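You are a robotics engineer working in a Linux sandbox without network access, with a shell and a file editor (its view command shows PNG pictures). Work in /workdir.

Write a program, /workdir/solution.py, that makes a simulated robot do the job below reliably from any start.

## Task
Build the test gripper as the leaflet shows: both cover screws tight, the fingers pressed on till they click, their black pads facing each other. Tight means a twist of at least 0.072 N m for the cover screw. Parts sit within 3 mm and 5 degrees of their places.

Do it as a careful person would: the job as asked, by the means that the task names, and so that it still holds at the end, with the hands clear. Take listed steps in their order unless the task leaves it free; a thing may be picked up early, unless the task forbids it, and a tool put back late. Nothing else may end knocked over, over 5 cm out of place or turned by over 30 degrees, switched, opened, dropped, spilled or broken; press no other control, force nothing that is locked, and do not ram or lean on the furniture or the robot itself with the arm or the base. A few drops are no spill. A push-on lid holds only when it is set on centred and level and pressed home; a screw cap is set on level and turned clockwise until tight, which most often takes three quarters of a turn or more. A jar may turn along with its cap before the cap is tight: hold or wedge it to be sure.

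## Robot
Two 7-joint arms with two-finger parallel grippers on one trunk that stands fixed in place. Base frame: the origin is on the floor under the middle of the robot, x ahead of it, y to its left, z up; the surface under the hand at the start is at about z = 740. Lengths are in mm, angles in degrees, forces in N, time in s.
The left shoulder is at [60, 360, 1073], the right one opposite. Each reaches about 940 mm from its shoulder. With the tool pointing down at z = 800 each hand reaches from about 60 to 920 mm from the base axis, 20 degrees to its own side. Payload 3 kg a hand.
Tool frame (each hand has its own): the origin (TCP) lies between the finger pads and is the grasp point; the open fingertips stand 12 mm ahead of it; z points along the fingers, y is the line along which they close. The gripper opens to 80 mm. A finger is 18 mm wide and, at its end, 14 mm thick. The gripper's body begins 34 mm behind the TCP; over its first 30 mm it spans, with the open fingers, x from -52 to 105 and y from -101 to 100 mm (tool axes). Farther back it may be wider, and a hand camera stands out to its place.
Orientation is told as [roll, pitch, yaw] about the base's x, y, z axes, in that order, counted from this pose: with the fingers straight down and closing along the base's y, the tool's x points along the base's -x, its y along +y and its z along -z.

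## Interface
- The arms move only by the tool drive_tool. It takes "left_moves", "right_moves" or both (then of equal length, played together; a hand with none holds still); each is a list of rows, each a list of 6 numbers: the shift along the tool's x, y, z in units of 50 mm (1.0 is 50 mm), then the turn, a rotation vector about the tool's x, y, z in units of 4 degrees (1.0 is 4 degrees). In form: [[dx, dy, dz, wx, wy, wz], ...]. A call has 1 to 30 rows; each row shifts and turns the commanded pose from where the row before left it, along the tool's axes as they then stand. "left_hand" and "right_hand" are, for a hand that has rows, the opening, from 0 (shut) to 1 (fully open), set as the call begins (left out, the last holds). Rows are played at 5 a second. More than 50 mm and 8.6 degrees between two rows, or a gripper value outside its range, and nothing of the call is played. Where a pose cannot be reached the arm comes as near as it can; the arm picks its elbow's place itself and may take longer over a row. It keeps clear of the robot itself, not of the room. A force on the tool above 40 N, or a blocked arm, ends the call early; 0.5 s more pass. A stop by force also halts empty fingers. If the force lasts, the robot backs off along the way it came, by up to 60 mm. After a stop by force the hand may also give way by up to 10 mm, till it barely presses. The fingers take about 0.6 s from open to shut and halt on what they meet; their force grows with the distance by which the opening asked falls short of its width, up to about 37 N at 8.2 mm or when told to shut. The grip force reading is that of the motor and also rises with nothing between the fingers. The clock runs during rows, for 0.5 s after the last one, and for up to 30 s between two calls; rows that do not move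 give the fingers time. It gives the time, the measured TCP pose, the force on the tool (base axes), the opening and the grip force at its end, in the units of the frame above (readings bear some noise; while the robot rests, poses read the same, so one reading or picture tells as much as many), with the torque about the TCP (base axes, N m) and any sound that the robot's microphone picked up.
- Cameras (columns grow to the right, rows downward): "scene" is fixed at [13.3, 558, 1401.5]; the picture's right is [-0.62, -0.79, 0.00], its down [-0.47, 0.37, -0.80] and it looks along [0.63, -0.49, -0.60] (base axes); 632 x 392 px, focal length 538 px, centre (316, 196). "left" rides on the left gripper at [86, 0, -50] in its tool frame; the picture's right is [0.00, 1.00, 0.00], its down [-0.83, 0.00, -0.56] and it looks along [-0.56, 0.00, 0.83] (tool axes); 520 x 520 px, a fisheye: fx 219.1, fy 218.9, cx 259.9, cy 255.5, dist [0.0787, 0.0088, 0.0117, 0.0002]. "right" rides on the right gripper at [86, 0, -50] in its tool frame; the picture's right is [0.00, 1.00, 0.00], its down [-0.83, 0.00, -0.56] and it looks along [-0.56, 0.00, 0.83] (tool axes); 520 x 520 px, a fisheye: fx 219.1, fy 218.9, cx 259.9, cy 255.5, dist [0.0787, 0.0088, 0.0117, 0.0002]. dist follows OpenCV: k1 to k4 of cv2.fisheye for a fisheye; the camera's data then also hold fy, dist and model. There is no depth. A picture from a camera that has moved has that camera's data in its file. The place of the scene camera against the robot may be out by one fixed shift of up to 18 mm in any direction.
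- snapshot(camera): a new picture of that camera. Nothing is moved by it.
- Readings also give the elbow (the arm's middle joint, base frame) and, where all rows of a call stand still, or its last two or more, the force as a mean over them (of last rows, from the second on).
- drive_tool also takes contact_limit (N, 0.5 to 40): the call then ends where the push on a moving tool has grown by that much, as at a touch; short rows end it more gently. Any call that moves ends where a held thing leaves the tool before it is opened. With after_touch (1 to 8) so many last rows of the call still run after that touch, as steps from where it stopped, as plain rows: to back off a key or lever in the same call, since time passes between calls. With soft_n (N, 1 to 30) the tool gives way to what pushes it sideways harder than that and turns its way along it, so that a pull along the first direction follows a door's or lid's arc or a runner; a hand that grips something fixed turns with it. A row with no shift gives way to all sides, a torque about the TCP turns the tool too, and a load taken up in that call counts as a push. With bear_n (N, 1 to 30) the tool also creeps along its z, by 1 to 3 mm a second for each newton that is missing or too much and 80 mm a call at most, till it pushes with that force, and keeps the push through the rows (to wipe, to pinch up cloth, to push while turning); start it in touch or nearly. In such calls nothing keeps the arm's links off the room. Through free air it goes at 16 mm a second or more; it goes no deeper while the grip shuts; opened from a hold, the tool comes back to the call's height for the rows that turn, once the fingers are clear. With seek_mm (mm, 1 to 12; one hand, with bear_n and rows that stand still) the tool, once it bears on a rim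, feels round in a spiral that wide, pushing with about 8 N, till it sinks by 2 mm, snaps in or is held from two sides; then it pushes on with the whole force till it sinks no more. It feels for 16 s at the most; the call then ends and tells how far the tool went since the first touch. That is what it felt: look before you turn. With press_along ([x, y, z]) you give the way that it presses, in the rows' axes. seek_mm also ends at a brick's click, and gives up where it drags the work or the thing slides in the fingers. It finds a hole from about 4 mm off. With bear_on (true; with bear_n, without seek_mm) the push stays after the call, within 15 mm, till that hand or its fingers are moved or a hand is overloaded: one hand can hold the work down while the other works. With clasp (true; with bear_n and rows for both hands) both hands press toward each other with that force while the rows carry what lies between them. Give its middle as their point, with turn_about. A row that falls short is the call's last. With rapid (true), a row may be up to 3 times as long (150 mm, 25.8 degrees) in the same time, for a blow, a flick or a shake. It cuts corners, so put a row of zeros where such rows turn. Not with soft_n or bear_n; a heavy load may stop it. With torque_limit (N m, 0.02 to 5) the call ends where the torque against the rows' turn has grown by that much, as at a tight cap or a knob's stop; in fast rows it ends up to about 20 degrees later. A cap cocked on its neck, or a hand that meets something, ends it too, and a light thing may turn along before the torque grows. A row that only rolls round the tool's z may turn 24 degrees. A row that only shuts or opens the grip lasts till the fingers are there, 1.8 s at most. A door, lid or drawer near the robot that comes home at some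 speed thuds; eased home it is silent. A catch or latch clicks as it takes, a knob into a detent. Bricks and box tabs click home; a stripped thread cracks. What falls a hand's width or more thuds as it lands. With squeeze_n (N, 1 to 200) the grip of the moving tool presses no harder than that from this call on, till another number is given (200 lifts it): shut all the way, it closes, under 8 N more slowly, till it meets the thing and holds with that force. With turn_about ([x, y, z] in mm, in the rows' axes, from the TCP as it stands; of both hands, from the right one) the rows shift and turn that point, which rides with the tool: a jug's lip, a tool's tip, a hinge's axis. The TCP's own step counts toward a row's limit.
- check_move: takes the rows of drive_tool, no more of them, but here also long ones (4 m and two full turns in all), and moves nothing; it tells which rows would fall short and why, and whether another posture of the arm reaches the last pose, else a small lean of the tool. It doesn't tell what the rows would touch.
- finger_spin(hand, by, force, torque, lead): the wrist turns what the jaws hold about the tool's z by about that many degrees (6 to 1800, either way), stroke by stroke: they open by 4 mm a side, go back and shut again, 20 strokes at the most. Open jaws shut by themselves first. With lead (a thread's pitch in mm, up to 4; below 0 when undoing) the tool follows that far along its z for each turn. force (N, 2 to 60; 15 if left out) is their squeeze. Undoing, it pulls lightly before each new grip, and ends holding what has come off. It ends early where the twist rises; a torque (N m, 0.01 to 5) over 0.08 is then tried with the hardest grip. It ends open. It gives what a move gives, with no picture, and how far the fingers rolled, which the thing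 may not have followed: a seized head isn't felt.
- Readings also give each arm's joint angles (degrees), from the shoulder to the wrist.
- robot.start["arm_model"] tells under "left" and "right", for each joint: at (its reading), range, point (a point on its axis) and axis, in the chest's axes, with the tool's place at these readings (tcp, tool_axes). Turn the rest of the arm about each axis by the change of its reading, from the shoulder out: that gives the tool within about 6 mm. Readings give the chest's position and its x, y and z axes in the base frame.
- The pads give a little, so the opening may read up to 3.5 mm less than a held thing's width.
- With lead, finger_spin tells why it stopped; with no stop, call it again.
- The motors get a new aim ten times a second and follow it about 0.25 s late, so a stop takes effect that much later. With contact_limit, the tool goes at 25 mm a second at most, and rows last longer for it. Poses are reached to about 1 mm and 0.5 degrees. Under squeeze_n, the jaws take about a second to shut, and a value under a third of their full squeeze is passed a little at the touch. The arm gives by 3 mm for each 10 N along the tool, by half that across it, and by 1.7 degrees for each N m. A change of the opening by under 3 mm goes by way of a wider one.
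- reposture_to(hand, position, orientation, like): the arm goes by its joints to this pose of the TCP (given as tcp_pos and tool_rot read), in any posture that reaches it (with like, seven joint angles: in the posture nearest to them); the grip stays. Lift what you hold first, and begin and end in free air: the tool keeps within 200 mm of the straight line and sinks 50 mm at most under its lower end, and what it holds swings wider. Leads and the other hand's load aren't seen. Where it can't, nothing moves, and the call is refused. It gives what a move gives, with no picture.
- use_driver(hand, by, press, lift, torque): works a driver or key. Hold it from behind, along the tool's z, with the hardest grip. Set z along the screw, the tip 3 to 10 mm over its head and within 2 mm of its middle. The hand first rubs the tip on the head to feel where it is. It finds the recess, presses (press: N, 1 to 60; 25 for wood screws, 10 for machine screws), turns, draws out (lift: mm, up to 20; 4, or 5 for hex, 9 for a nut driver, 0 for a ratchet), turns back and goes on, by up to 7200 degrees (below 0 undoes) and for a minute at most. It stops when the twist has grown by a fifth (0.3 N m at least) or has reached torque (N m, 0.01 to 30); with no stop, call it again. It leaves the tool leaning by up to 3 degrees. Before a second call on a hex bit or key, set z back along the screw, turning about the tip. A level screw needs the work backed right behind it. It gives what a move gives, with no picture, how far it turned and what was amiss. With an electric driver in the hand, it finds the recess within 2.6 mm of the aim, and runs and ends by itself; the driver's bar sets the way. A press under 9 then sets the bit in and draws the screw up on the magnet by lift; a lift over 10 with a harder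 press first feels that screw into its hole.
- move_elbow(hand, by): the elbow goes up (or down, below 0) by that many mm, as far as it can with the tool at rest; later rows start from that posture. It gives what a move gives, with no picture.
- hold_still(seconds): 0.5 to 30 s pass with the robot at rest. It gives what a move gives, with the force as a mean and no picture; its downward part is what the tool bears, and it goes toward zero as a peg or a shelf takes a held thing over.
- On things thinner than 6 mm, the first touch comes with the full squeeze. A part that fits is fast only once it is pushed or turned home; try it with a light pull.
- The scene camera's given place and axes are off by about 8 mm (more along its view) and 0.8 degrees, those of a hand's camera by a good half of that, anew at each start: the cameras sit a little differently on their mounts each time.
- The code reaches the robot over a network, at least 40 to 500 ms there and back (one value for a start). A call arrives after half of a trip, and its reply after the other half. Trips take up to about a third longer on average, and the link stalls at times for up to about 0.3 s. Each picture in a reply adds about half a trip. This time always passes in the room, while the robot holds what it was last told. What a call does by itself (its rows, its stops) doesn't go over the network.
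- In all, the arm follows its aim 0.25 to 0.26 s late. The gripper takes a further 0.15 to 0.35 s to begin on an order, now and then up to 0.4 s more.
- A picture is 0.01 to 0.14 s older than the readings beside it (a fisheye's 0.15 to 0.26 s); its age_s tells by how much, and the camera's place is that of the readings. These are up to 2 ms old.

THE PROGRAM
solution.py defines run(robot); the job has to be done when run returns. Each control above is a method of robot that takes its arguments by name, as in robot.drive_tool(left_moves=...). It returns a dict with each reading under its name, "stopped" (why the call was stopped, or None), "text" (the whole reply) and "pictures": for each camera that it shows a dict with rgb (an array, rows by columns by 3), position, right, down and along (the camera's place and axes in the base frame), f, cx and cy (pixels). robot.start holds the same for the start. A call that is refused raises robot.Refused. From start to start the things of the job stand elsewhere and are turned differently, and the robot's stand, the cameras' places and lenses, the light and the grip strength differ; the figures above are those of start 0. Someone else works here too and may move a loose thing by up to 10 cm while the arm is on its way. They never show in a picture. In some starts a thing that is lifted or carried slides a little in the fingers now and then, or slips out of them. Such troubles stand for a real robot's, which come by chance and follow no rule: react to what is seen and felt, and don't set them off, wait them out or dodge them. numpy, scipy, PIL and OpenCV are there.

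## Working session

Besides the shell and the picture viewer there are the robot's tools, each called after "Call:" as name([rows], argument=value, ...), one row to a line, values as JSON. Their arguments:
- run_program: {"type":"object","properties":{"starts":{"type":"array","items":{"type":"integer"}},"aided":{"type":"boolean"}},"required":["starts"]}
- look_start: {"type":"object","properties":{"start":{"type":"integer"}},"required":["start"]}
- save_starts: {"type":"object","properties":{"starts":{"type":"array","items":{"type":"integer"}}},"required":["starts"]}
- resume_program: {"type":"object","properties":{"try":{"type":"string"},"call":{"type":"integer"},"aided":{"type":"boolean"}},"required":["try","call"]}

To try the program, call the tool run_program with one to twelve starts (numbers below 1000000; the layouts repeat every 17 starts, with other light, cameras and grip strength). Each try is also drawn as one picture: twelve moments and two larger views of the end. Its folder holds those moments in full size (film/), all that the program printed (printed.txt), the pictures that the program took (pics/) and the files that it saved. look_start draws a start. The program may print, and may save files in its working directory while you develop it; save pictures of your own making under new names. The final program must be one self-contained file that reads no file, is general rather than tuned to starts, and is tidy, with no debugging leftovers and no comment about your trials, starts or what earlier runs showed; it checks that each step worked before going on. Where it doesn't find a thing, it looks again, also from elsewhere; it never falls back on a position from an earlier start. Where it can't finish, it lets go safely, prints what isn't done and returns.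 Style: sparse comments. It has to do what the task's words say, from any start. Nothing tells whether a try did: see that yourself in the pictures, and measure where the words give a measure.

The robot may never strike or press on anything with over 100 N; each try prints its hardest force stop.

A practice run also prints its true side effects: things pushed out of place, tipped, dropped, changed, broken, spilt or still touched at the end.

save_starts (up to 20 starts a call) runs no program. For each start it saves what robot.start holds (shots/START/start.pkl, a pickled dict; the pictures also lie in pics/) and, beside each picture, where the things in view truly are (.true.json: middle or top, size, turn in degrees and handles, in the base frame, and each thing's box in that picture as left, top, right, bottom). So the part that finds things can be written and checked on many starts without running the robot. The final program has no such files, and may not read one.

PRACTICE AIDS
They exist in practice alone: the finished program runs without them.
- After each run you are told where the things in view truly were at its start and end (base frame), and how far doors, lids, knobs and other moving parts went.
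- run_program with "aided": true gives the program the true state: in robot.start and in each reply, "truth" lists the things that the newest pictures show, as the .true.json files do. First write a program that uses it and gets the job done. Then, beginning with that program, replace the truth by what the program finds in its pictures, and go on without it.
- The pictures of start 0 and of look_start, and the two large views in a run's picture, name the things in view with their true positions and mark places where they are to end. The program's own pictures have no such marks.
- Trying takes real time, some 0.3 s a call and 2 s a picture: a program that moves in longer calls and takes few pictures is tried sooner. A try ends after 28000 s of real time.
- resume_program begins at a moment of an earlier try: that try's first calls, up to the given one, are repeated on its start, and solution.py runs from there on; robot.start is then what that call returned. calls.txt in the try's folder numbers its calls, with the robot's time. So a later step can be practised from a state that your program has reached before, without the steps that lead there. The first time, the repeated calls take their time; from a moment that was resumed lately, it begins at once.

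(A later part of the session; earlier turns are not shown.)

```bash
cd /workdir; cat src/e_bench.py src/f_crew.py src/g_grips.py
```

```text
# ---------------------------------------------------------------- what stands on the table

CLEAR, FAINT = 0.55, 0.3
SPANS, RESTING, LOOSE = (6, 5, 4, 3, 2), (6, 6, 0.5, 0.3, 0.3, 10), (6, 6, 3, 6, 6, 10)


def fit_large(views, kind, shape, places, yaws):
    """The best fit of a large flat-standing thing near any of the places."""
    offsets = grid(60, 60, 12).reshape(-1, 3)
    trials = [(pose(p, turn(Z, yaw)), offsets) for p in places for yaw in yaws]
    things = [Thing(kind, shape, T) for _, T in hunt(views, shape, trials, 5, 100)[:4]]
    for thing in things:
        refine(views, [thing], [10, 7, 5, 3], (30, 30, 3, 0.02, 0.02, 6))
    return max(things, key=lambda thing: match(views, thing))


def differ(kind, A, B):
    """Whether two poses of a part look different."""
    if np.linalg.norm(carry(A, kind.shape.middle) - carry(B, kind.shape.middle)) > 5:
        return True
    return min(apart(A @ pose(R=turn(Z, 360 * k / kind.spins)), B)[1] for k in range(kind.spins)) > 25


class Bench:
    """The board, the leaflet and the parts found so far; built lists those that make up the work, the body first."""

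    def __init__(self, views):
        from_hands = [v for v in views if v.camera.name in HANDS]
        for view in from_hands:
            aim_by_jaws(view)
        places = grid(130, 130, 130).reshape(-1, 3) + (600, -60, 750)
        self.board = fit_large(from_hands, 'board', BOARD, places, range(-108, -71, 3))
        places = carry(self.board.T, grid(130, 0, 130).reshape(-1, 3) + (0, 265, -BOARD_THICK))
        self.leaflet = fit_large(views, 'leaflet', LEAFLET, places, heading(self.board.T[:3, 0]) + np.arange(-16, 17, 4))
        self.parts, self.built, self.ruled_out = [], [], []

    @property
    def level(self):
        return self.board.T[2, 3]

    @property
    def scenery(self):
        return self.parts + [self.board]

    def loose(self, name):
        return [p for p in self.parts if p.kind == name and p not in self.built]

    def move_work(self, change):
        for part in self.built:
            part.T = change @ part.T

    def ground(self, P, margin=0.0, work=False):
        """The height of the table, the board or its fittings under the points, or of the work on them."""
        height = np.full(P.shape[:-1], self.level - BOARD_THICK)
        for thing in [self.board] + [p for p in self.built if work and p.kind in TERRACES]:
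            Q = carry(inverse(thing.T), P)[..., :2]
            for solid in TERRACES[thing.kind]:
                over = ((Q > solid[0, :2] - margin) & (Q < solid[-1, :2] + margin)).all(-1)
                height[over] = np.maximum(height[over], solid[-1, 2] + thing.T[2, 3])
        return height

    def off_leaflet(self, T, pieces):
        back = inverse(self.leaflet.T) @ T
        return min(LEAFLET_STAND.distance(carry(back @ p.T, p.shape.skin)).min() for p in pieces)

    def off_ground(self, T, pieces):
        points = [carry(T @ p.T, p.shape.skin) for p in pieces]
        return min((P[:, 2] - self.ground(P, 2.0)).min() for P in points)

    def off_parts(self, T, pieces, parts, enough=40.0):
        """The least distance from the pieces, which ride with a tool at T, to the parts."""
        least = enough
        for piece, part in itertools.product(pieces, parts):
            there = inverse(T @ piece.T) @ part.T
            if piece.shape.distance(carry(there, part.shape.middle)) < part.shape.radius + least:
                least = min(least, piece.shape.distance(carry(there, part.shape.skin)).min())
        return least

    def in_sight(self, eye, thing):
        """The share of the thing that no other part hides."""
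        P = carry(thing.T, thinned(thing.shape.skin, 40))
        hidden = np.zeros(len(P), bool)
        for other in self.scenery:
            if other is not thing:
                back = inverse(other.T)
                hidden |= other.shape.hides(carry(back, P), carry(back, eye), other.fringe)
        return 1 - hidden.mean()

    def tune(self, views):
        """Fits the board, the known parts and the cameras to the pictures, and takes each camera's grey."""
        cameras = list({v.camera.name: v.camera for v in views}.values())
        things = [self.board] + [p for p in self.parts if p.shape.radius > 60]
        slack = [(10, 10, 3, 0.01, 0.01, 2)] + [(3, 3, 2, 2, 2, 3)] * (len(things) - 1)
        refine(views, things, [6, 4, 3, 2], slack, self.parts, cameras)
        refine(views, [self.leaflet], [6, 4, 3], (10, 10, 3, 0.01, 0.01, 3))
        P = carry(self.board.T, grid(290, 140, 20).reshape(-1, 3))
        for camera in cameras:
            seen = [(v, v.project(P)) for v in views if v.camera is camera]
            camera.grey = np.median(np.vstack([sample(v.rgb, uv[v.inside(uv)]) for v, uv in seen]), 0) + 6.0

    def seeds(self, views, kind, known):
        """Spots that look like the kind from all sides and that nothing known accounts for, likeliest first."""
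        step, size = 4.0, np.clip(kind.shape.radius / 3.5, 6, 25)
        cells = carry(self.board.T, grid(440, 280, step))
        P = cells.reshape(-1, 3)
        P[:, 2] = self.ground(P) + min(kind.shape.radius / 2.5, 25) + 5
        total, weight = np.zeros(len(P)), np.zeros(len(P))
        for view in views:
            eye, uv = view.pose[:3, 3], view.project(P)
            near = np.flatnonzero(view.inside(uv, 6) & (np.linalg.norm(P - eye, axis=1) < 480))
            beyond, shown = P[near] + 60 * unit(P[near] - eye), np.ones(len(near), bool)
            for other in view.hands + self.parts + known:
                back = inverse(other.place(view))
                shown &= ~other.shape.hides(carry(back, beyond), carry(back, eye), 1.0 if other.hand else 4.0)
            near = near[shown]
            like = view.likeness(uv[near], kind.colour)
            if kind.colour == 'steel':
                like = like * sample(view.corners(), uv[near])
            closeness = (250 / np.linalg.norm(P[near] - eye, axis=1)) ** 2
            total[near] += closeness * np.sqrt(like)
            weight[near] += closeness
        agreed = ((total / (weight + 0.4)) ** 2).reshape(cells.shape[:2])
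        heat = ndimage.gaussian_filter(agreed, size / step) - ndimage.gaussian_filter(agreed, 3 * size / step)
        peaks = np.flatnonzero((heat == ndimage.maximum_filter(heat, int(4 * size / step) + 2)) & (heat > 0.01))
        return P[peaks[np.argsort(-heat.flat[peaks])]]

    def tilts(self, kind, spot, reach):
        """Level, and near a step in the ground also tipped down that step."""
        around = ring(kind.shape.radius * 0.8 + reach / 2, 0)
        downhill = -(around * self.ground(spot + around, work=True)[:, None]).sum(0)
        drops = (0.5, 1.1) if np.linalg.norm(downhill) > 1 else ()
        slopes = [np.degrees(np.arctan(drop * BOARD_THICK / kind.shape.radius)) for drop in drops]
        return [np.eye(3)] + [turn(unit(np.cross(Z, downhill)), slope) for slope in slopes]

    def trials(self, kind, spot, reach, rests, tilt):
        """The ways in which a part of the kind could rest near the spot."""
        shape = kind.shape
        offsets = grid(reach, reach, np.clip(min(shape.radius, 2 * reach) / 10, 1.2, 4)).reshape(-1, 3)
        even = np.ptp(self.ground(spot + grid(reach + shape.radius, reach + shape.radius, 8), work=True)) == 0
        for rest in rests:
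            for yaw in np.arange(0, 360 / kind.spins if abs(rest[2]) == 1 else 360, np.clip(400 / shape.radius, 4, 15)):
                R = tilt @ turn(Z, yaw) @ swing(unit(np.array(rest)), -Z)
                T = pose(spot - R @ kind.mark, R)
                feet = carry(T, shape.skin)
                feet = thinned(feet[feet[:, 2] < feet[:, 2].min() + BOARD_THICK], 60)
                lift = self.ground(feet + offsets[:1 if even else None, None], -1.2, work=True) - feet[:, 2]
                yield T, offsets + lift.max(1)[:, None] * Z

    def rate(self, views, thing, others):
        """How well the part's edges and its colour agree with the pictures."""
        P = carry(thing.T, thing.shape.middle + 0.8 * (thinned(thing.shape.skin, 80) - thing.shape.middle))
        tint = np.mean([v.likeness(v.project(P), KINDS[thing.kind].colour).mean() for v in views])
        return match(views, thing, others) * min(1.0, 0.4 + 1.5 * tint)

    def locate(self, views, name, spot, reach, skip=None):
        """The part that best explains what the pictures show near the spot, and how well it does."""
        kind = KINDS[name]
        parts = [p for p in self.parts if p is not skip]
        others = parts + [self.board]
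        best = (0.0, None)
        for unusual, rests in enumerate((kind.rests[:1], kind.rests[1:])):
            for tipped, tilt in enumerate(self.tilts(kind, spot, reach)):
                tried = []
                for _, T in hunt(views, kind.shape, self.trials(kind, spot, reach, rests, tilt), 2):
                    if len(tried) < 3 and all(differ(kind, T, other) for other in tried):
                        tried.append(T)
                        thing = Thing(name, kind.shape, T)
                        refine(views, [thing], SPANS, LOOSE if tipped else RESTING, others)
                        if name in TURNED and abs(thing.T[2, 2]) < 0.99:
                            thing.T = thing.T @ pose(R=turn(Z, heading(thing.T[2])))
                        rating = self.rate(views, thing, others) - 0.02 * unusual - 0.04 * bool(tipped)
                        if rating > best[0] and self.off_parts(np.eye(4), [thing], parts) > -2:
                            best = (rating, thing)
            if best[0] > CLEAR:
                break
        return best

    def discover(self, views, thorough=False):
        """Adds the missing parts that the pictures show."""
        known = [self.leaflet] + [Thing('board', shape, self.board.T) for shape in (FITTED, LABEL) if not thorough]
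        for name, kind in KINDS.items():
            missing = kind.count - sum(p.kind == name for p in self.parts)
            found = []
            spots = [spot for spot in (self.seeds(views, kind, known) if missing else ())
                     if all(p.kind != name or np.linalg.norm((p.middle - spot)[:2]) > 10 for p in self.ruled_out)]
            for spot in spots[:4 * missing]:
                clear = [thing for rating, thing in found if rating > CLEAR - 0.1]
                if len(clear) < missing and all(np.linalg.norm(carry(t.T, kind.mark) - spot) > kind.reach for t in clear):
                    found.append(self.locate(self.best_views(views, spot), name, spot, kind.reach))
            for rating, thing in sorted(found, key=lambda item: -item[0]):
                if missing and rating > FAINT and self.off_parts(np.eye(4), [thing], self.parts) > -2:
                    self.parts.append(thing)
                    missing -= 1
            if name == 'screwdriver':
                self.tune(views)

    def best_views(self, views, spot):
        def handicap(view):
            eye = view.pose[:3, 3]
            P = spot + ring(8, 4, n=6)
            hidden = ~view.inside(view.project(P), 12)
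            for other in view.hands + self.scenery:
                back = inverse(other.place(view))
                hidden |= other.shape.hides(carry(back, P), carry(back, eye))
            return np.linalg.norm(eye - spot) + 400 * hidden.mean()
        return sorted(views, key=handicap)[:3]


# ---------------------------------------------------------------- getting about and looking

# Each survey: where along and across the board the cameras aim, their heading, elevations and height.
SURVEYS = [((270, 90), (-70, 130), 0, (64, 56), 200), ((290, 170, 55), (-170, 210), 0, (80, 70), 165),
           ((290, 170, 55), (-90, 130), 70, (58, 66), 150), ((330, 200, 65), (-170, 0, 200), -60, (70, 60), 160)]


class Crew(Rig):
    """The two arms at the bench: one works while the other stands aside."""

    def __init__(self, robot):
        super().__init__(robot)
        self.bench = Bench([self.view(name, picture) for name, picture in robot.start['pictures'].items()])

    def pieces(self, arm):
        return hand_parts(arm.name, 80) + ([arm.held] if arm.held else [])

    def raised(self, arm, T, extra=0.0):
        """T, or as far above it as brings the hand and its load over everything on the bench."""
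        tops = [self.bench.level + 66] + [carry(p.T, p.shape.corners)[:, 2].max() for p in self.bench.parts]
        lowest = min(carry(T @ p.T, p.shape.corners)[:, 2].min() for p in self.pieces(arm))
        return shifted(T, Z * max(0, max(tops) + 14 + extra - lowest))

    def route(self, arm, B):
        """A way to B: the rise, and the rest."""
        bench, pieces, step = self.bench, self.pieces(arm), 30.0 if arm.held else 48.0
        for extra in (0, 40, 80, 130, 190):
            A1, B1 = self.raised(arm, arm.aim, extra), self.raised(arm, B, extra)
            stops = [A1] + [self.raised(arm, T) for T in arm.sweep(A1, B1, step)]
            allowed = min(15, bench.off_leaflet(A1, pieces) - 1, bench.off_leaflet(B1, pieces) - 1)
            if all(bench.off_leaflet(T, pieces) > allowed for T in stops):
                rise = line(arm.aim, A1, step, 8.4) if A1[2, 3] > arm.aim[2, 3] + 1 else []
                across = [T for P, Q in zip(stops, stops[1:]) for T in line(P, Q, 48.0, 8.4)]
                return rise, across + [B1] + line(B1, B, 25.0, 8.4)
        raise Trouble('there is no free way past the leaflet')

    def travel(self, arm, T, gap=None):
        rise, rest = self.route(arm, T)
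        if not (arm.play(rise) and arm.play(rest, gap)):
            raise Trouble(f'the {arm.name} arm did not get there: {self.state["stopped"] or "out of reach"}')

    def park(self, arm):
        home = pose((400, 450 * np.sign(arm.model.shoulder[1]), self.bench.level + 290), DOWN)
        if apart(arm.aim, home)[0] > 20:
            self.travel(arm, home, None if arm.held else 80)

    def untangle(self, arm):
        """Parks the arm, with its elbow up again."""
        self.park(arm)
        angles = np.degrees(arm.model.solve([arm.pose])[0][0])
        if np.abs(arm.read('joint angles') - angles).max() > 40:
            self.call('reposture_to', hand=arm.name, position=arm.read('tcp_pos').tolist(),
                      orientation=arm.read('tool_rot').tolist(), like=angles.tolist())
            arm.aim = arm.pose

    def take_turn(self, name):
        for other in self.arms.values():
            if other.name != name:
                self.park(other)
        return self.arms[name]

    def nearer(self, point):
        """The arm that stands best for the point, with the other one out of its way."""
        return self.take_turn(min(HANDS, key=lambda n: np.linalg.norm(point - self.arms[n].model.shoulder)
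                                  + 0.1 * np.linalg.norm(point - self.arms[n].aim[:3, 3])))

    def free(self, arm, poses, margin=15.0):
        """Those of the poses, in their order, at which the open hand can stand."""
        bench, pieces = self.bench, self.pieces(arm)
        for T, spare in zip(poses, arm.model.solve(poses)[1]):
            if spare > 6 and min(bench.off_leaflet(T, pieces), bench.off_ground(T, pieces),
                                 bench.off_parts(T, pieces, bench.parts)) > margin:
                yield T

    def watch(self, arm, thing, count=2, distance=175.0):
        """Pictures of the thing from several sides."""
        target, mount = thing.middle, self.cameras[arm.name].mount
        poses = [self.watching(arm.name, target, distance + back, yaw, elevation)
                 for yaw in range(-180, 180, 30) for elevation, back in ((56, 0), (42, 30), (70, 0), (56, 70), (30, 100))]
        eyes = np.array([(T @ mount)[:3, 3] for T in poses])
        merit = np.array([2 * self.bench.in_sight(eye, thing) - angle(T[:3, 2], -Z) / 150
                          - np.linalg.norm(eye - target) / 250 for T, eye in zip(poses, eyes)])
        views, fresh = [], np.full(len(poses), 1.0)
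        for _ in range(count):
            turning = np.array([abs(arm.model.wrist(T) - arm.model.wrist(arm.aim)) for T in poses])
            order = np.argsort(turning / 500 - merit - fresh)
            T = next(self.free(arm, [poses[k] for k in order]), None)
            if T is None:
                raise Trouble(f'the {arm.name} camera cannot get near the {thing.kind}')
            self.travel(arm, T, 80)
            views += self.look(arm.name)
            fresh = np.minimum(fresh, [angle(eye - target, views[-1].pose[:3, 3] - target) / 70 for eye in eyes])
        return views

    def survey(self, alongs, acrosses, yaw, elevations, height):
        """Pictures of the whole board and the table round it."""
        views = []
        for name in sorted(HANDS, key=lambda n: abs(self.arms[n].aim[1, 3])):
            arm = self.take_turn(name)
            side = -np.sign(arm.model.shoulder[1])
            for row, across in enumerate(acrosses):
                for along in alongs[::(-1) ** row]:
                    spot = carry(self.bench.board.T, (side * along, across, 0))
                    toward = unit((arm.model.shoulder - spot) * (1, 1, 0))
                    poses = [self.watching(name, spot + toward * back, height / np.sin(np.radians(e)), side * yaw, e)
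                             for back in range(0, 260, 20) for e in elevations]
                    for T in itertools.islice(self.free(arm, poses, 25), 1):
                        self.travel(arm, T, 80)
                        views += self.look(name)
        return views


# ---------------------------------------------------------------- choosing a grip

# Where a part can be held: the point between the pads, how near the fingertips that lies, the part's width there,
# the headings that the jaws can take about its z, and how much the hold is to be avoided.
Hold = namedtuple('Hold', 'point depth width headings price')
SQUARE, CROSSWISE, ROUND = (0, 180), (90, 270), range(0, 360, 15)
HOLDS = {
    'body': [Hold((x, 0, -12), 0, 54, SQUARE, abs(x) / 6) for x in (0, -12, 12)],
    'cover': [Hold((x, 0, 3), 10, 54, SQUARE, abs(x) / 6) for x in (0, -20, 20)],
    'screwdriver': [Hold((0, 0, 140), 2.5, 32, SQUARE, 0)],
    'finger': [Hold((3, 0, 42), 3, 19, SQUARE, 0), Hold((5, 0, 54), 3, 19, SQUARE, 1.5),
               Hold((0, 0, 20), 5, 22.4, SQUARE, 5), Hold((0, 0, 20), 5, 19, CROSSWISE, 5)],
    'pinion': [Hold((0, 0, 5.5), 8.5, 21, ROUND, 0)],
    'rack': [Hold((0, 0, 26), 4, 14, SQUARE, 0), Hold((0, 0, 26), 4, 10, CROSSWISE, 4),
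             Hold((0, 0, 5.5), 8.5, 42, SQUARE, 9), Hold((28, 15.5, 5.5), 8.5, 11, SQUARE, 9)],
    'screw': [Hold((0, 0, 16), 8.5, 9, ROUND, 0)],
}

# T is the tool's pose in the part's frame.
Grip = namedtuple('Grip', 'T width price')
Plan = namedtuple('Plan', 'price arm grip opening goal')


@functools.cache
def grips_of(name):
    return [Grip(pose(hold.point, turn(Z, yaw) @ turn(Y, pitch) @ DOWN) @ pose((aside, 0, -max(hold.depth, depth))),
                 hold.width, hold.price + price)
            for hold in HOLDS[name] for yaw in hold.headings for pitch in range(-180, 180, 10)
            for aside, depth, price in ((0, 0, 0), (-4.5, 5, 2), (4.5, 5, 2), (-6, 9.3, 4), (6, 9.3, 4))]


def twins(name, T):
    """The poses in which a part at T would look and work the same."""
    spins = KINDS[name].spins
    flips = [pose(), pose((0, 0, 11), turn(Y, 180))] if name == 'pinion' else [pose()]
    return [T @ flip @ pose(R=turn(Z, 360 * k / spins)) for flip in flips for k in range(spins)]


def leaning(upward):
    return np.degrees(np.arccos(np.clip(-upward, -1, 1)))


def crowding(bench, T, gap, parts):
    """The price of having the hand at T, so wide open; endless where it would touch something."""
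    pieces = hand_parts(None, gap)
    if bench.off_ground(T, pieces[:2]) < 1.6 or bench.off_ground(T, pieces[2:]) < 5:
        return np.inf
    room = min(bench.off_parts(T, pieces[:2], parts, 10), bench.off_parts(T, pieces[2:], parts, 12) - 2,
               bench.off_leaflet(T, pieces) - 10)
    return (10 - room) / 2 if room > 1 else np.inf


def approach(bench, part, grip):
    """The price of taking the part by the grip, and how wide to open for it."""
    T, others = part.T @ grip.T, [p for p in bench.parts if p is not part]
    jaws_and_palm = hand_parts(None, grip.width + 1)
    if bench.off_parts(T, jaws_and_palm[:2], [part], 1) < 0 or bench.off_parts(T, jaws_and_palm[2:], [part], 4) < 3:
        return np.inf, None
    return min((crowding(bench, T, gap, others) + price, gap)
               for gap, price in ((min(grip.width + 16, 80), 0), (grip.width + 6, 2)))


def choose(bench, arms, part, goals, steepest, grips=None):
    """The best plan for taking the part to one of the goals, which come with their prices; None if there is none."""
    grips, others = grips or grips_of(part.kind), [p for p in bench.parts if p is not part]
    ends, fingers = np.array([T for _, T in goals]), np.array([grip.T[:3, 2] for grip in grips])
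    start_lean, end_lean = leaning(fingers @ part.T[2, :3]), leaning(fingers @ ends[:, 2, :3].T)
    prices = (np.array([grip.price for grip in grips]) + start_lean / 10)[:, None] + end_lean / 6 + [p for p, _ in goals]
    prices[(start_lean > 55)[:, None] | (end_lean > steepest)] = np.inf

    @functools.cache
    def leaving(flat, width):
        return crowding(bench, np.reshape(flat, (4, 4)), width + 8, others)

    best, workable = Plan(np.inf, *[None] * 4), 0
    for k in np.argsort(prices.min(1))[:1200]:
        if prices[k].min() >= best.price or best.arm and workable > 24:
            break
        grip, start = grips[k], part.T @ grips[k].T
        taking, opening = approach(bench, part, grip)
        if prices[k].min() + taking >= best.price:
            continue
        able = [(arm, strain) for arm in arms if (strain := arm.strain([start, shifted(start, 90 * Z)]).max()) < np.inf]
        workable += bool(able)
        options = {j: prices[k, j] + taking + leaving(tuple((ends[j] @ grip.T).round(3).flat), grip.width)
                   for j in np.argsort(prices[k])[:100] if able and prices[k, j] + taking < best.price}
        options = [(price, ends[j]) for j, price in options.items() if price < best.price]
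        for arm, strain in able if options else ():
            for (price, end), late in zip(options, arm.strain([end @ grip.T for _, end in options])):
                price += (max(strain, late) + apart(arm.aim, start)[0] / 400
                          + abs(arm.model.wrist(start) - arm.model.wrist(end @ grip.T)) / 300)
                if price < best.price:
                    best = Plan(price, arm, grip, opening, end)
    return best if best.arm else None


def clearings(bench, arms, part, corners):
    """Spots on the board with room for a footprint with those corners, and their prices, best first."""
    taken = [carry(p.T, p.shape.skin) for p in bench.parts if p is not part] + [carry(bench.board.T, FITTED.skin)]
    for other in bench.loose('cover') + bench.loose('screwdriver'):
        if other is not part:
            across = np.linspace(-1, 1, 9)[:, None] * unit(other.T[:3, 1] * (1, 1, 0))
            taken.append(carry(other.T, HOLDS[other.kind][0].point) + 75 * across)
    points, sides = np.vstack([thinned(P, 150) for P in taken])[:, :2], ConvexHull(corners[:, :2]).equations
    half = np.abs(corners @ bench.board.T[:3, :3]).max(0)
    cells = carry(bench.board.T, grid(310 - half[0], 162 - half[1], 7).reshape(-1, 3))
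    room = np.array([((points - cell[:2]) @ sides[:, :2].T + sides[:, 2]).max(1).min() for cell in cells])
    stretch = np.max([np.linalg.norm((cells[:, None] + corners - arm.model.shoulder)[..., :2], axis=2).max(1)
                      for arm in arms], 0)
    prices = 150 / np.clip(room, 1, 70) + (np.maximum(np.abs(stretch - 620) - 40, 0) / 35) ** 2
    spots = []
    for k in np.argsort(prices):
        if room[k] > 8 and len(spots) < 3 and all(np.linalg.norm(cells[k] - spot) > 45 for _, spot in spots):
            spots.append((prices[k], cells[k]))
    return spots


def standing(shape, spot, R):
    """The pose in which a shape, so turned, just touches the ground at the spot."""
    return pose(spot - (R @ shape.middle) * (1, 1, 0) - (shape.corners @ R[2]).min() * Z, R)
```

```bash
cd /workdir; cat src/h_hands.py
```

```text
# ---------------------------------------------------------------- finding, picking up and setting down

FLAT, IN_HAND = (4, 4, 0.05, 0.05, 0.05, 4), (0.7, 0.4, 2.5, 1, 4, 1)


class Handler(Crew):
    def __init__(self, robot):
        super().__init__(robot)
        self.lost_near = None
        views = self.survey(*SURVEYS[0])
        self.bench.tune(views)
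        self.bench.discover(views)

    @property
    def scenery(self):
        return self.bench.scenery + [arm.held for arm in self.arms.values() if arm.held]

    def find(self, name):
        """The loose part of the kind that lies nearest to the work, measured from close by."""
        bench = self.bench
        centre = bench.built[0].middle if bench.built else bench.board.middle
        surveys = iter(SURVEYS[1:] + SURVEYS[:1])
        for _ in range(16):
            if self.lost_near is not None:
                self.look_round(name)
            elif bench.loose(name):
                part = min(bench.loose(name), key=lambda p: np.linalg.norm(p.middle - centre))
                if self.examine(part):
                    return part
            elif plan := next(surveys, None):
                bench.discover(self.survey(*plan), thorough=True)
        raise Trouble(f'the {name} cannot be found')

    def examine(self, part):
        bench, kind = self.bench, KINDS[part.kind]
        count, distance = (3, 140.0) if part.kind == 'screw' else (2, 160.0 + 0.4 * kind.shape.radius)
        views = self.watch(self.nearer(part.middle), part, count, distance)
        rating, seen = bench.locate(views, part.kind, carry(part.T, kind.mark), 10, part)
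        if rating > kind.sure:
            part.T = seen.T
            return True
        bench.parts.remove(part)
        bench.ruled_out.append(part)
        bench.discover(views)
        return False

    def look_round(self, name):
        """Looks for a part that has got away."""
        bench, spot, self.lost_near = self.bench, self.lost_near, None
        spot[2] = bench.ground(spot[None], work=True)[0]
        bench.ruled_out.clear()
        views = self.watch(self.nearer(spot), Thing(name, PINION, pose(spot + 5 * Z)), 3, 210.0)
        if bench.built and bench.built[0].shape.distance(carry(inverse(bench.built[0].T), spot)) < 40:
            self.track(views)
            rating, seen = bench.locate(views, name, spot, 35)
            if rating > KINDS[name].sure + 0.05:
                bench.parts.append(seen)
        bench.discover(views, thorough=True)

    def track(self, views):
        """Follows the work as it shifts on the board."""
        built = self.bench.built
        anchor = next((p for p in built if p.kind == 'cover'), built[0])
        seen = Thing(anchor.kind, anchor.shape, anchor.T)
        others = [p for p in self.scenery if p is not anchor]
        refine(views, [seen], SPANS, FLAT, others)
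        if match(views, seen, others) < 0.35:
            raise Mislaid('the work is not where it was')
        self.bench.move_work(seen.T @ inverse(anchor.T))

    def find_work(self):
        bench, built, parts = self.bench, self.bench.built, self.bench.parts
        body = built[0]
        views = self.watch(self.nearer(body.middle), body, 3, 270.0)
        bench.built, bench.parts = [], [p for p in parts if p not in built]
        rating, seen = bench.locate(views, 'body', body.middle, 120)
        bench.built, bench.parts = built, parts
        if rating > FAINT:
            bench.move_work(min(twins('body', seen.T), key=lambda T: apart(T, body.T)[1]) @ inverse(body.T))

    def pick(self, part, plan):
        arm, grip = self.take_turn(plan.arm.name), plan.grip
        self.travel(arm, part.T @ grip.T @ pose((0, 0, -32)), plan.opening)
        views, seen = self.look(arm.name), Thing(part.kind, part.shape, part.T)
        others = [p for p in self.scenery if p is not part]
        refine(views, [seen], SPANS, (3, 3, 0.05, 0.2, 0.2, 3), others)
        shift = apart(seen.T @ grip.T, part.T @ grip.T)[0]
        if shift > 3 or match(views, seen, others) < 0.5 * KINDS[part.kind].sure:
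            raise Trouble(f'the {part.kind} is not where it was')
        T = part.T @ grip.T
        if not arm.move(T @ pose((0, 0, -3)), step=5.0, contact_limit=8):
            raise Trouble(f'something is in the way of taking the {part.kind}')
        arm.settle(T @ pose((0, 0, -3)))
        arm.move(T, step=1.5)
        arm.settle(T, within=0.4, tries=2)
        self.grasp(arm, part.kind, part.T, grip)
        self.bench.parts.remove(part)
        arm.shift(20 * Z, step=5.0)
        return arm

    def grasp(self, arm, name, T, grip):
        """Shuts the hand, which stands at the grip, on the part at T."""
        off = (inverse(arm.pose) @ T @ grip.T)[:3, 3]
        arm.wait(3, gap=0)
        if not -4 < arm.gap - grip.width < 2.5:
            raise Trouble(f'the {name} is not between the fingers as it should be')
        arm.held = Thing(name, KINDS[name].shape, pose(off * (1, 0, 1)) @ inverse(grip.T), arm.name)
        arm.taken_from = T

    def check_hold(self, arm, views):
        """Sees how the part sits in the fingers now."""
        held = arm.held
        if arm.gap < 3:
            raise Trouble(f'the {held.kind} has slipped out')
        others, down = [p for p in self.scenery if p is not held], -arm.pose[2, :3]
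        best = (-1.0, held.T)
        for slide, pitch in sorted(itertools.product((0, 4, 8), (0, -8, 8, -18, 18)), key=lambda c: c[0] + abs(c[1]) / 3):
            seen = Thing(held.kind, held.shape, pose(slide * down, turn(Y, pitch)) @ held.T, arm.name)
            refine(views, [seen], SPANS[1:], IN_HAND, others)
            rating = match(views, seen, others) - 0.03 * bool(slide or pitch)
            if rating > best[0]:
                best = (rating, seen.T)
            if not (slide or pitch) and rating > CLEAR:
                break
        held.T = best[1]

    def let_go(self, arm):
        part = Thing(arm.held.kind, arm.held.shape, arm.load)
        self.bench.parts.append(part)
        arm.held = None
        self.withdraw(arm, min(arm.gap + 10, 80))
        return part

    def withdraw(self, arm, gap, distance=35.0):
        arm.wait(2, gap=gap)
        arm.move(arm.aim @ pose((0, 0, -distance)), step=10.0)

    def set_down(self, arm, goal):
        self.travel(arm, arm.bringing(shifted(goal, 25 * Z)))
        self.check_hold(arm, self.look(arm.name))
        arm.move(arm.bringing(shifted(goal, 5 * Z)), step=5.0, degrees=3.0, contact_limit=9)
        arm.move(arm.bringing(shifted(goal, -0.7 * Z)), step=1.5, contact_limit=6)
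        if arm.gap < 3:
            raise Trouble(f'the {arm.held.kind} has slipped out')
        return self.let_go(arm)

    def bring(self, part, goals):
        plan = choose(self.bench, self.arms.values(), part, goals, 85)
        if plan is None:
            raise Trouble(f'there is no way to take hold of the {part.kind}')
        return self.set_down(self.pick(part, plan), plan.goal)

    def rearrange(self, part):
        """Sets the part on a free spot: upright if it can be, else as it lies."""
        tips = {'finger': 9, 'pinion': 32, 'rack': 12}.get(part.kind)
        attitudes = [(30.0, part.T[:3, :3])]
        if tips:
            attitudes += [(0.0, np.eye(3))] + [(4.0, turn(axis, s * tips)) for axis in (X, Y) for s in (-1, 1)]
        if part.kind == 'pinion':
            attitudes += [(price, R @ turn(Y, 180)) for price, R in attitudes[1:]]
        spots = clearings(self.bench, self.arms.values(), part, ring(min(part.shape.radius, 60) + 10, 0, n=8))
        self.bring(part, [(price + extra, standing(part.shape, spot, turn(Z, yaw) @ R))
                          for price, spot in spots for extra, R in attitudes for yaw in range(0, 360, 45)])

    def recover(self):
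        """Empties the hands: what they still hold goes back where it was."""
        for arm in sorted(self.arms.values(), key=lambda a: bool(a.held)):
            arm.aim = arm.pose
            if arm.held and arm.gap > 3:
                self.set_down(arm, arm.taken_from)
            elif arm.held:
                self.lost_near, arm.held = arm.pose[:3, 3], None
            else:
                self.withdraw(arm, min(arm.gap + 10, 80), 20.0)
            self.untangle(arm)
```

```bash
cd /workdir; cat src/i_build.py; cat dev/harness.py
```

```text
# ---------------------------------------------------------------- the job

# Each part's places in the body's frame, and the heights above them at which it is lined up on the way in.
HALVES = [pose(R=turn(Z, yaw)) for yaw in (0, 180)]
PLACES = {'pinion': [pose((0, 0, -POCKET))], 'rack': [half @ pose((-POST_X, 0, -POCKET)) for half in HALVES],
          'cover': [pose()], 'screw': [half @ pose((SCREW_X, 0, -3)) for half in HALVES],
          'finger': [half @ pose((-POST_X, 0, 7)) for half in HALVES]}
STAGES = {'pinion': (15,), 'rack': (15,), 'cover': (26, 8), 'screw': (12,), 'finger': (19,)}
STEEPEST = {'screw': 85, 'finger': 75}
FEELERS = np.vstack([np.zeros((2, 3)), 0.9 * np.array([X, -X, Y, -Y]), ring(1.7, 0, n=6)])
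SCREW_HOME, SCREW_LENGTH, TIGHT = -8.0, 18.0, 0.2

# The screwdriver is picked up from the side by the right hand, and worked from behind by the left.
DRIVER_GRIPS = {'right': Grip(pose((0, 0, 140), turn(Y, 90) @ turn(Z, 180) @ DOWN) @ pose((0, 0, -2.5)), 32, 0),
                'left': Grip(pose((0, 0, 174), DOWN), 33, 0)}


class Builder(Handler):
    def __init__(self, robot):
        super().__init__(robot)
        self.tight, self.driver_home = [], None

    @property
    def body(self):
        return self.bench.built[0]

    def fitted(self, name):
        return [p for p in self.bench.built if p.kind == name]

    def insist(self, step, *arguments):
        for tries_left in range(7, -1, -1):
            try:
                return step(*arguments)
            except Trouble as trouble:
                if not tries_left:
                    raise
                print(f'{trouble}; trying again')
                self.clear_up(isinstance(trouble, Mislaid))

    def clear_up(self, mislaid=False):
        for _ in range(3):
            try:
                self.recover()
                if mislaid:
                    self.find_work()
                return
            except Trouble as trouble:
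                print(trouble)

    def workplaces(self, body):
        return [(price + abs(yaw) / 45, T) for yaw in (0, 30, -30, 60, -60, 90)
                for price, spot in clearings(self.bench, self.arms.values(), body, BODY.corners @ turn(Z, yaw).T)
                for T in twins('body', standing(BODY, spot, turn(Z, yaw)))]

    def set_up(self):
        """Stands the body where both hands have room, and sets both cameras by it."""
        bench, body = self.bench, self.find('body')
        body = self.bring(body, self.workplaces(body))
        views = []
        for name in sorted(HANDS, key=lambda n: apart(self.arms[n].aim, body.T)[0]):
            views += self.watch(self.take_turn(name), body, 4, 160.0)
        refine(views, [body], SPANS, LOOSE, bench.scenery)
        if match(views, body, bench.scenery) < 0.45 or angle(body.T[:3, 2], Z) > 2:
            raise Trouble('the body does not stand as it should')
        bench.tune(views)
        body.T = pose(body.T[:3, 3], turn(Z, heading(body.T[:3, 0])))
        bench.board.T[2, 3] = body.T[2, 3] - BODY_HEIGHT
        bench.built.append(body)

    def open_places(self, name):
        """The places for the kind that are still empty; a finger's follows its rack."""
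        back = inverse(self.body.T)
        places = PLACES[name]
        if name == 'finger':
            places = [back @ rack.T @ pose((0, 0, POCKET + 7)) for rack in self.fitted('rack')]
        return [T for T in places if all(apart(back @ p.T, T)[0] > 15 for p in self.fitted(name))]

    def misfit(self, part, place):
        """How far the part is from the place, in the place's axes, and by what angle."""
        off = min((inverse(self.body.T @ place) @ T for T in twins(part.kind, part.T)), key=lambda T: apart(T, pose())[1])
        return off[:3, 3], angle(off[:3, 2], Z) if KINDS[part.kind].spins > 2 else apart(off, pose())[1]

    def seated(self, part):
        for place in self.open_places(part.kind):
            off, arc = self.misfit(part, place)
            limits = {'rack': (12, 1.5, 1.5), 'finger': (6, 1.5, 1.5), 'screw': (2, 2, 2.5)}.get(part.kind, 1.5)
            if (np.abs(off) < limits).all() and arc < (12 if part.kind == 'screw' else 4):
                return True
        return False

    def mount(self, name):
        for _ in range(4):
            part = self.find(name)
            if self.seated(part):
                return self.accept(part)
            goals = [(0.0, T) for place in self.open_places(name) for T in twins(name, self.body.T @ place)]
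            plan = choose(self.bench, self.arms.values(), part, goals, STEEPEST.get(name, 32))
            if plan:
                break
            self.rearrange(part)
        else:
            raise Trouble(f'the {name} cannot be brought to its place')
        place = inverse(self.body.T) @ plan.goal
        arm = self.pick(part, plan)
        self.insert(arm, place)
        part = self.let_go(arm)
        part.T = self.body.T @ place
        self.confirm(arm, part)

    def insert(self, arm, place):
        name, stages = arm.held.kind, STAGES[arm.held.kind]

        def tool(height, aside=np.zeros(3)):
            return arm.bringing(self.body.T @ shifted(place, aside + height * Z))

        self.travel(arm, tool(stages[0] + 14))
        for aside in FEELERS:
            views = self.look(arm.name)
            self.check_hold(arm, views)
            self.track(views)
            snaps = self.snaps
            for height in stages:
                if not arm.move(tool(height, aside), step=3.0, degrees=2.0, contact_limit=6):
                    break
                arm.settle(tool(height, aside))
            else:
                arm.move(tool(-1.0, aside), step=1.5, contact_limit=6)
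            short = (inverse(self.body.T) @ arm.load)[2, 3] - place[2, 3]
            if arm.gap < 3:
                raise Trouble(f'the {name} has slipped out')
            if short < 3 and (name != 'finger' or self.press_home(arm, snaps)):
                return
            arm.shift((stages[0] + 2 - short) * Z, step=3.0)
        raise Trouble(f'the {name} does not go in')

    def press_home(self, arm, snaps):
        for force in (8, 14, 22):
            if self.snaps == snaps:
                arm.shift(-(2 + force / 3) * Z, step=0.8, contact_limit=force)
        return self.snaps > snaps

    def confirm(self, arm, part):
        views = self.watch(arm, part, 2, 150.0 + 0.4 * part.shape.radius)
        self.track(views)
        refine(views, [part], SPANS, (3, 3, 3, 4, 4, 4), self.scenery)
        if match(views, part, self.scenery) < KINDS[part.kind].sure or not self.seated(part):
            self.bench.parts.remove(part)
            self.lost_near = part.middle
            raise Trouble(f'the {part.kind} does not sit in its place')
        self.accept(part)

    def accept(self, part):
        place = min(PLACES[part.kind], key=lambda T: apart(self.body.T @ T, part.T)[0] + apart(self.body.T @ T, part.T)[1] / 99)
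        slide = self.misfit(part, place)[0] * (part.kind in ('rack', 'finger'), 0, 0)
        part.T = self.body.T @ place @ pose(slide)
        self.bench.built.append(part)

    def centre(self, name):
        """Slides the racks, by their posts or by the fingers on them, to their places."""
        for _ in range(4):
            parts = self.fitted(name)
            views = self.watch(self.nearer(self.body.middle), Thing('work', COVER, shifted(self.body.T, 10 * Z)), 3, 190.0)
            self.track(views)
            for part in parts:
                place = min(PLACES[name], key=lambda T: apart(self.body.T @ T, part.T)[1])
                refine(views, [part], SPANS, (4, 4, 0.3, 0.3, 0.3, 0.3), self.scenery)
                part.T = self.body.T @ place @ pose(self.misfit(part, place)[0] * X)
            places = [self.body.T @ min(PLACES[name], key=lambda T: apart(self.body.T @ T, p.T)[1]) for p in parts]
            astray = [(p, T) for p, T in zip(parts, places) if apart(p.T, T)[0] > 1.3]
            if not astray:
                return
            for part, goal in astray:
                self.slide(part, goal)
        raise Trouble(f'a {name} does not stay in its place')

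    def slide(self, part, goal):
        plan = choose(self.bench, self.arms.values(), part, [(0.0, goal)], 15)
        if plan is None:
            raise Trouble(f'there is no way to take hold of the {part.kind}')
        arm, T = self.take_turn(plan.arm.name), part.T @ plan.grip.T
        self.travel(arm, T @ pose((0, 0, -35)), plan.opening)
        if not arm.move(T, step=4.0, contact_limit=8):
            raise Trouble(f'something is in the way of taking the {part.kind}')
        arm.settle(T)
        arm.wait(3, gap=0)
        arm.move(goal @ plan.grip.T, step=1.0, contact_limit=6)
        arm.settle(goal @ plan.grip.T, tries=2)
        part.T = goal
        self.withdraw(arm, plan.opening)

    def pass_driver(self, giver, taker):
        """Hands the screwdriver over, upright and away from the work."""
        self.park(taker)
        station = pose((520, np.clip(self.body.T[1, 3] - 170, -230, -60), self.bench.level + 95), turn(Z, -90))
        grip, back = DRIVER_GRIPS[taker.name], pose((0, 0, -75))
        self.travel(giver, giver.bringing(station))
        self.travel(taker, station @ grip.T @ back, 80)
        self.check_hold(giver, self.look(*HANDS))
        giver.settle(giver.bringing(station))
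        self.check_hold(giver, self.look(*HANDS))
        T = giver.load
        T = pose(T[:3, 3], swing(Z, T[:3, 2]) @ station[:3, :3])
        if not taker.move(T @ grip.T, step=8.0, degrees=2.0, gap=52, contact_limit=8):
            raise Trouble('the hands met on the way to the screwdriver')
        taker.settle(T @ grip.T)
        self.grasp(taker, 'screwdriver', T, grip)
        giver.held, taker.taken_from = None, giver.taken_from
        self.withdraw(giver, 60, 75.0)
        self.park(giver)

    def tighten(self):
        left, right = self.arms['left'], self.arms['right']
        for _ in range(2):
            driver = self.find('screwdriver')
            self.driver_home = driver.T if self.driver_home is None else self.driver_home
            upright = pose((520, -150, self.bench.level + 95), turn(Z, -90))
            plan = choose(self.bench, [right], driver, [(0.0, upright)], 95, [DRIVER_GRIPS['right']])
            if plan:
                break
            self.bring(driver, [(0.0, self.driver_home)])
        else:
            raise Trouble('there is no way to take hold of the screwdriver')
        self.pick(driver, plan)
        right.taken_from = self.driver_home
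        self.pass_driver(right, left)
        for screw in self.fitted('screw'):
            if screw not in self.tight:
                self.drive(screw)
                self.tight.append(screw)
        self.pass_driver(left, right)
        self.set_down(right, self.driver_home)

    def drive(self, screw):
        left, right = self.arms['left'], self.arms['right']

        def over(height):
            R = tool_axes(0)
            return pose(carry(screw.T, (SCREW_LENGTH + height) * Z) - R @ left.held.T[:3, 3], R)

        target = self.body.T[:3, 3] + 50 * Z
        posts = [self.watching('right', target, distance, yaw, elevation)
                 for distance in (380, 420) for yaw in (85, 70, 100) for elevation in (25, 35)]
        for _ in range(12):
            self.travel(right, next(self.free(right, posts), posts[0]), 80)
            self.travel(left, over(25))
            views = self.look(*HANDS)
            self.check_hold(left, views)
            self.track(views)
            refine(views, [screw], SPANS, (0.05, 0.05, 3, 0.05, 0.05, 0.05), self.scenery)
            left.move(over(6), step=4.0, contact_limit=6)
            left.settle(over(6))
            reply = self.call('use_driver', hand='left', by=3000, press=8, lift=4, torque=TIGHT)
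            left.aim = left.pose
            left.shift(20 * Z, step=5.0)
            if 'twist has grown' in reply['text']:
                self.travel(left, over(25))
                views = self.look(*HANDS)
                self.track(views)
                refine(views, [screw], SPANS, (0.05, 0.05, 3, 0.05, 0.05, 0.05), self.scenery)
                if (inverse(self.body.T) @ screw.T)[2, 3] < SCREW_HOME + 1:
                    return
        raise Trouble('a screw does not get tight')

    def put_driver_back(self):
        driver = self.find('screwdriver')
        if apart(driver.T, self.driver_home)[0] > 25 or angle(driver.T[:3, 2], self.driver_home[:3, 2]) > 12:
            self.bring(driver, [(0.0, self.driver_home)])
            raise Trouble('the screwdriver was not in its place')

    def steps(self):
        return [('stand the body ready', self.set_up), ('put the pinion in', self.mount, 'pinion'),
                ('put the first rack in', self.mount, 'rack'), ('put the second rack in', self.mount, 'rack'),
                ('line the racks up', self.centre, 'rack'), ('put the cover on', self.mount, 'cover'),
                ('put the first screw in', self.mount, 'screw'), ('put the second screw in', self.mount, 'screw'),
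                ('tighten the screws', self.tighten), ('put the screwdriver back', self.put_driver_back),
                ('line the racks up', self.centre, 'rack'),
                ('press the first finger on', self.mount, 'finger'), ('press the second finger on', self.mount, 'finger'),
                ('line the fingers up', self.centre, 'finger')]


def run(robot):
    builder = Builder(robot)
    steps = builder.steps()
    try:
        while steps:
            builder.insist(*steps[0][1:])
            steps.pop(0)
        print('The gripper is built.')
    except Trouble as trouble:
        print(f'Gave up: {trouble}. Not done: {", ".join(step[0] for step in steps)}.')
    builder.clear_up()
from tools import *
import traceback
LOG=None; RB=None; SHOTS=[]; DEPTH=[0]
def log(*a):
    st=RB.last
    print('%4d %4.0f'%(RB.n,st['clock']),'  '*DEPTH[0]+' '.join(str(x) for x in a),file=LOG,flush=True)
class Spy(Counted):
    def __init__(s,robot,n=0): super().__init__(robot,n); s.last=robot.start; s.truth=robot.start.get('truth',[])
    def __getattr__(s,k):
        f=getattr(s.r,k)
        def g(**a):
            s.n+=1; r=f(**a)
            if 'clock' in r: s.last=r
            if k=='snapshot': s.truth=r.get('truth',[])
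            else:
                o=[l[:110].replace('the force on the tool changed by as much as was asked; the commanded pose now lies on the row','touch|').split('|')[0] for l in odd(r) if l and not l.startswith('stops so far')]
                h='left' if 'left_moves' in a or a.get('hand')=='left' else 'right'
                if o: log('!',k[:6],o,np.round(r[h+'_tcp_pos'],1),'F',np.round(r[h+'_wrist_force'],1))
            return r
        return g
def tr(p):
    k='driver' if p.kind=='screwdriver' else p.kind; c=carry(p.T,p.shape.middle)+(p.T[:3,2]*2.7 if k=='body' else 0)
    ts=[t for t in RB.truth if KIND.get(t['name'])==k]
    if not ts: return ''
    t=min(ts,key=lambda t:np.linalg.norm(c-t['centre'])); return 'err %s true yaw %.0f tilt %s'%((c-t['centre']).round(1),t['yaw'],t['tilt'])
def shot(tag,views,t,others=()):
    try:
        for v in views[:2]:
            sh,uv,nn=outline(v,t,others); c=v.project(carry(t.place(v),t.shape.middle)); h=(np.abs(uv-c).max() if len(uv) else 60)+14; size=240; s=size/2/h
            m=cv2.warpAffine(v.rgb,np.array([[s,0,size/2-s*c[0]],[0,s,size/2-s*c[1]]]),(size,size),flags=cv2.INTER_CUBIC); m=(255*(m/255.)**0.7).astype(np.uint8)
            for p in (uv-c)*s+size/2: cv2.circle(m,(int(p[0]*16),int(p[1]*16)),10,(0,255,255),-1,cv2.LINE_AA,4)
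            m=np.ascontiguousarray(m[::-1,::-1]); cv2.putText(m,'%d %s'%(RB.n,tag),(2,12),0,.42,(255,255,0),1,cv2.LINE_AA)
            os.makedirs('o',exist_ok=True); cv2.imwrite('o/%04d_%03d.png'%(RB.n,len(SHOTS)),m[:,:,::-1]); SHOTS.append(0)
    except Exception as e: log('shot failed',repr(e))
def wrap(owner,name,before=None,after=None):
    f=getattr(owner,name)
    def g(*a,**k):
        if before: before(*a,**k)
        DEPTH[0]+=1
        try: r=f(*a,**k)
        except Trouble as e:
            DEPTH[0]-=1
            if not hasattr(e,'told'): e.told=1; log('TROUBLE in',name,e)
            raise
        DEPTH[0]-=1
        if after: after(r,*a,**k)
        return r
    setattr(owner,name,g)
LAST={}
def dump(tag,obj):
    os.makedirs('d',exist_ok=True); keep('d/%04d_%s'%(RB.n,tag),obj)
def install():
    def a_loc(r,b,views,name,spot,reach,skip=None):
        if skip is not None or reach>30 and name!='body' and name!='cover':
            log('locate',name,'%.2f'%r[0],r[1] and ps(r[1].T),r[1] and tr(r[1])); r[1] and shot('loc %s %.2f'%(name,r[0]),views,r[1],b.scenery[-1:])
            if r[0]<KINDS[name].sure+.08: dump('loc',(b,views,name,spot,reach,skip))
    wrap(Bench,'locate',after=a_loc)
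    def b_disc(b,views,thorough=False): LAST['known']=list(b.parts)
    def a_disc(r,b,views,thorough=False):
        log('discover',len(views),[(p.kind,p.middle.round().astype(int).tolist()) for p in b.parts if p not in LAST['known']],'n',len(b.parts))
        if len(b.parts)<10: dump('disc',(b,views))
    wrap(Bench,'discover',b_disc,a_disc)
    def a_choose(p,b,arms,part,goals,*a):
        log('plan',part.kind,p and '%s price %.1f grip %.0f w%.0f open %.0f lean %.0f>%.0f'%(p.arm.name,p.price,p.grip.price,p.grip.width,p.opening,leaning((part.T@p.grip.T)[2,2]),leaning((p.goal@p.grip.T)[2,2])),p and ps(p.goal))
    wrap(sol,'choose',after=a_choose)
    def a_match(r,views,t,others=()): LAST['match']=(r,views,t,others)
    wrap(sol,'match',after=a_match)
    def b_hold(s,arm,views): LAST['held']=arm.held.T
    def a_hold(r,s,arm,views):
        h=arm.held; D=h.T@inverse(LAST['held']); m=match(views,h,s.scenery)
        log('hold',h.kind,'%.2f'%m,'moved',D[:3,3].round(1),np.degrees(rotvec(D[:3,:3])).round(1),'gap',arm.gap,'origin',h.T[:3,3].round(1),tr(Thing(h.kind,h.shape,arm.load)).split('true')[0]); shot('hold %.2f'%m,views,h,s.scenery)
    wrap(Handler,'check_hold',b_hold,a_hold)
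    def b_track(s,views): LAST['body']=s.body.T
    def a_track(r,s,views): log('track %.2f'%LAST['match'][0],'moved',(s.body.T-LAST['body'])[:2,3].round(1),'%.1f'%apart(s.body.T,LAST['body'])[1],ps(s.body.T))
    wrap(Handler,'track',b_track,a_track)
    def b_grasp(s,arm,name,T,grip):
        r,views,t,o=LAST['match']; log('hover %.2f'%r,(t.T-T)[:3,3].round(1),'off',(inverse(arm.pose)@T@grip.T)[:3,3].round(1))
    wrap(Handler,'grasp',b_grasp,lambda r,s,arm,*a:log('grasped',arm.name,arm.gap))
    def a_ins(r,s,arm,place): log('inserted',ps(inverse(s.body.T@place)@arm.load),'F',arm.read('wrist_force'))
    wrap(Builder,'insert',after=a_ins)
    def a_seat(r,s,part):
        pl=min(s.open_places(part.kind),key=lambda T:np.linalg.norm(s.misfit(part,T)[0])); off,arc=s.misfit(part,pl)
        if np.linalg.norm(off)<25: log('seated',r,part.kind,off.round(1),'%.1f'%arc,'m %.2f'%LAST['match'][0],tr(part)); shot('seat %s'%r,LAST['match'][1],part,s.scenery)
    wrap(Builder,'seated',after=a_seat)
    for n in ('find','examine','look_round','find_work','pick','set_down','bring','rearrange','recover'): wrap(Handler,n,before=(lambda s,*a,n=n:log(n)) if n in('look_round','find_work','recover','rearrange') else None)
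    wrap(Crew,'survey',before=lambda s,*a:log('survey',a))
    def a_tune(r,b,views): log('tuned',[(c.name,(c.error*[1,1,1,57,57,57]).round(2)) for c in {v.camera for v in views}],'level %.2f'%b.level)
    wrap(Bench,'tune',after=a_tune)
    wrap(Builder,'pass_driver',before=lambda s,g,t:log('pass',g.name))
    wrap(Builder,'slide',before=lambda s,p,g:log('slide',p.kind,(inverse(g)@p.T)[:3,3].round(1)))
    wrap(Builder,'centre',after=lambda r,s,n:log('centred',[(inverse(s.body.T)@p.T)[0,3].round(1) for p in s.fitted(n)],[tr(p) for p in s.fitted(n)]))
    wrap(Builder,'drive',before=lambda s,p:log('drive'),after=lambda r,s,p:log('driven',(inverse(s.body.T)@p.T)[:3,3].round(1),tr(p)))
    wrap(Builder,'mount'); wrap(Builder,'tighten'); wrap(Builder,'set_up')
    def b_call(s,control,**a):
        if control=='use_driver': log('screws z',[(inverse(s.body.T)@p.T)[2,3].round(1) for p in s.fitted('screw')],[tr(p) for p in s.fitted('screw')])
    f=Rig.call
    def call(s,control,**a): b_call(s,control,**a); return f(s,control,**a)
    Rig.call=call
def run(robot,resume=None,last=99):
    global LOG,RB
    LOG=open('log.txt','w'); RB=Spy(robot,resume[1] if resume else 0); install(); t0=time.process_time(); w0=time.time()
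    try:
        if resume:
            builder,k=restore(resume[0],RB); builder.state=robot.start
        else: builder,k=Builder(RB),0
        steps=builder.steps()
        try:
            while k<min(last,len(steps)):
                keep('step%02d'%k,(builder,k)); log('=====',k,steps[k][0],'cpu %.0f wall %.0f'%(time.process_time()-t0,time.time()-w0))
                builder.insist(*steps[k][1:]); k+=1
            print('done',k)
        except Trouble as e: print('Gave up at step',k,e)
        builder.clear_up(); log('end cpu %.0f wall %.0f'%(time.process_time()-t0,time.time()-w0))
    except Exception: print(traceback.format_exc()[-900:])
```

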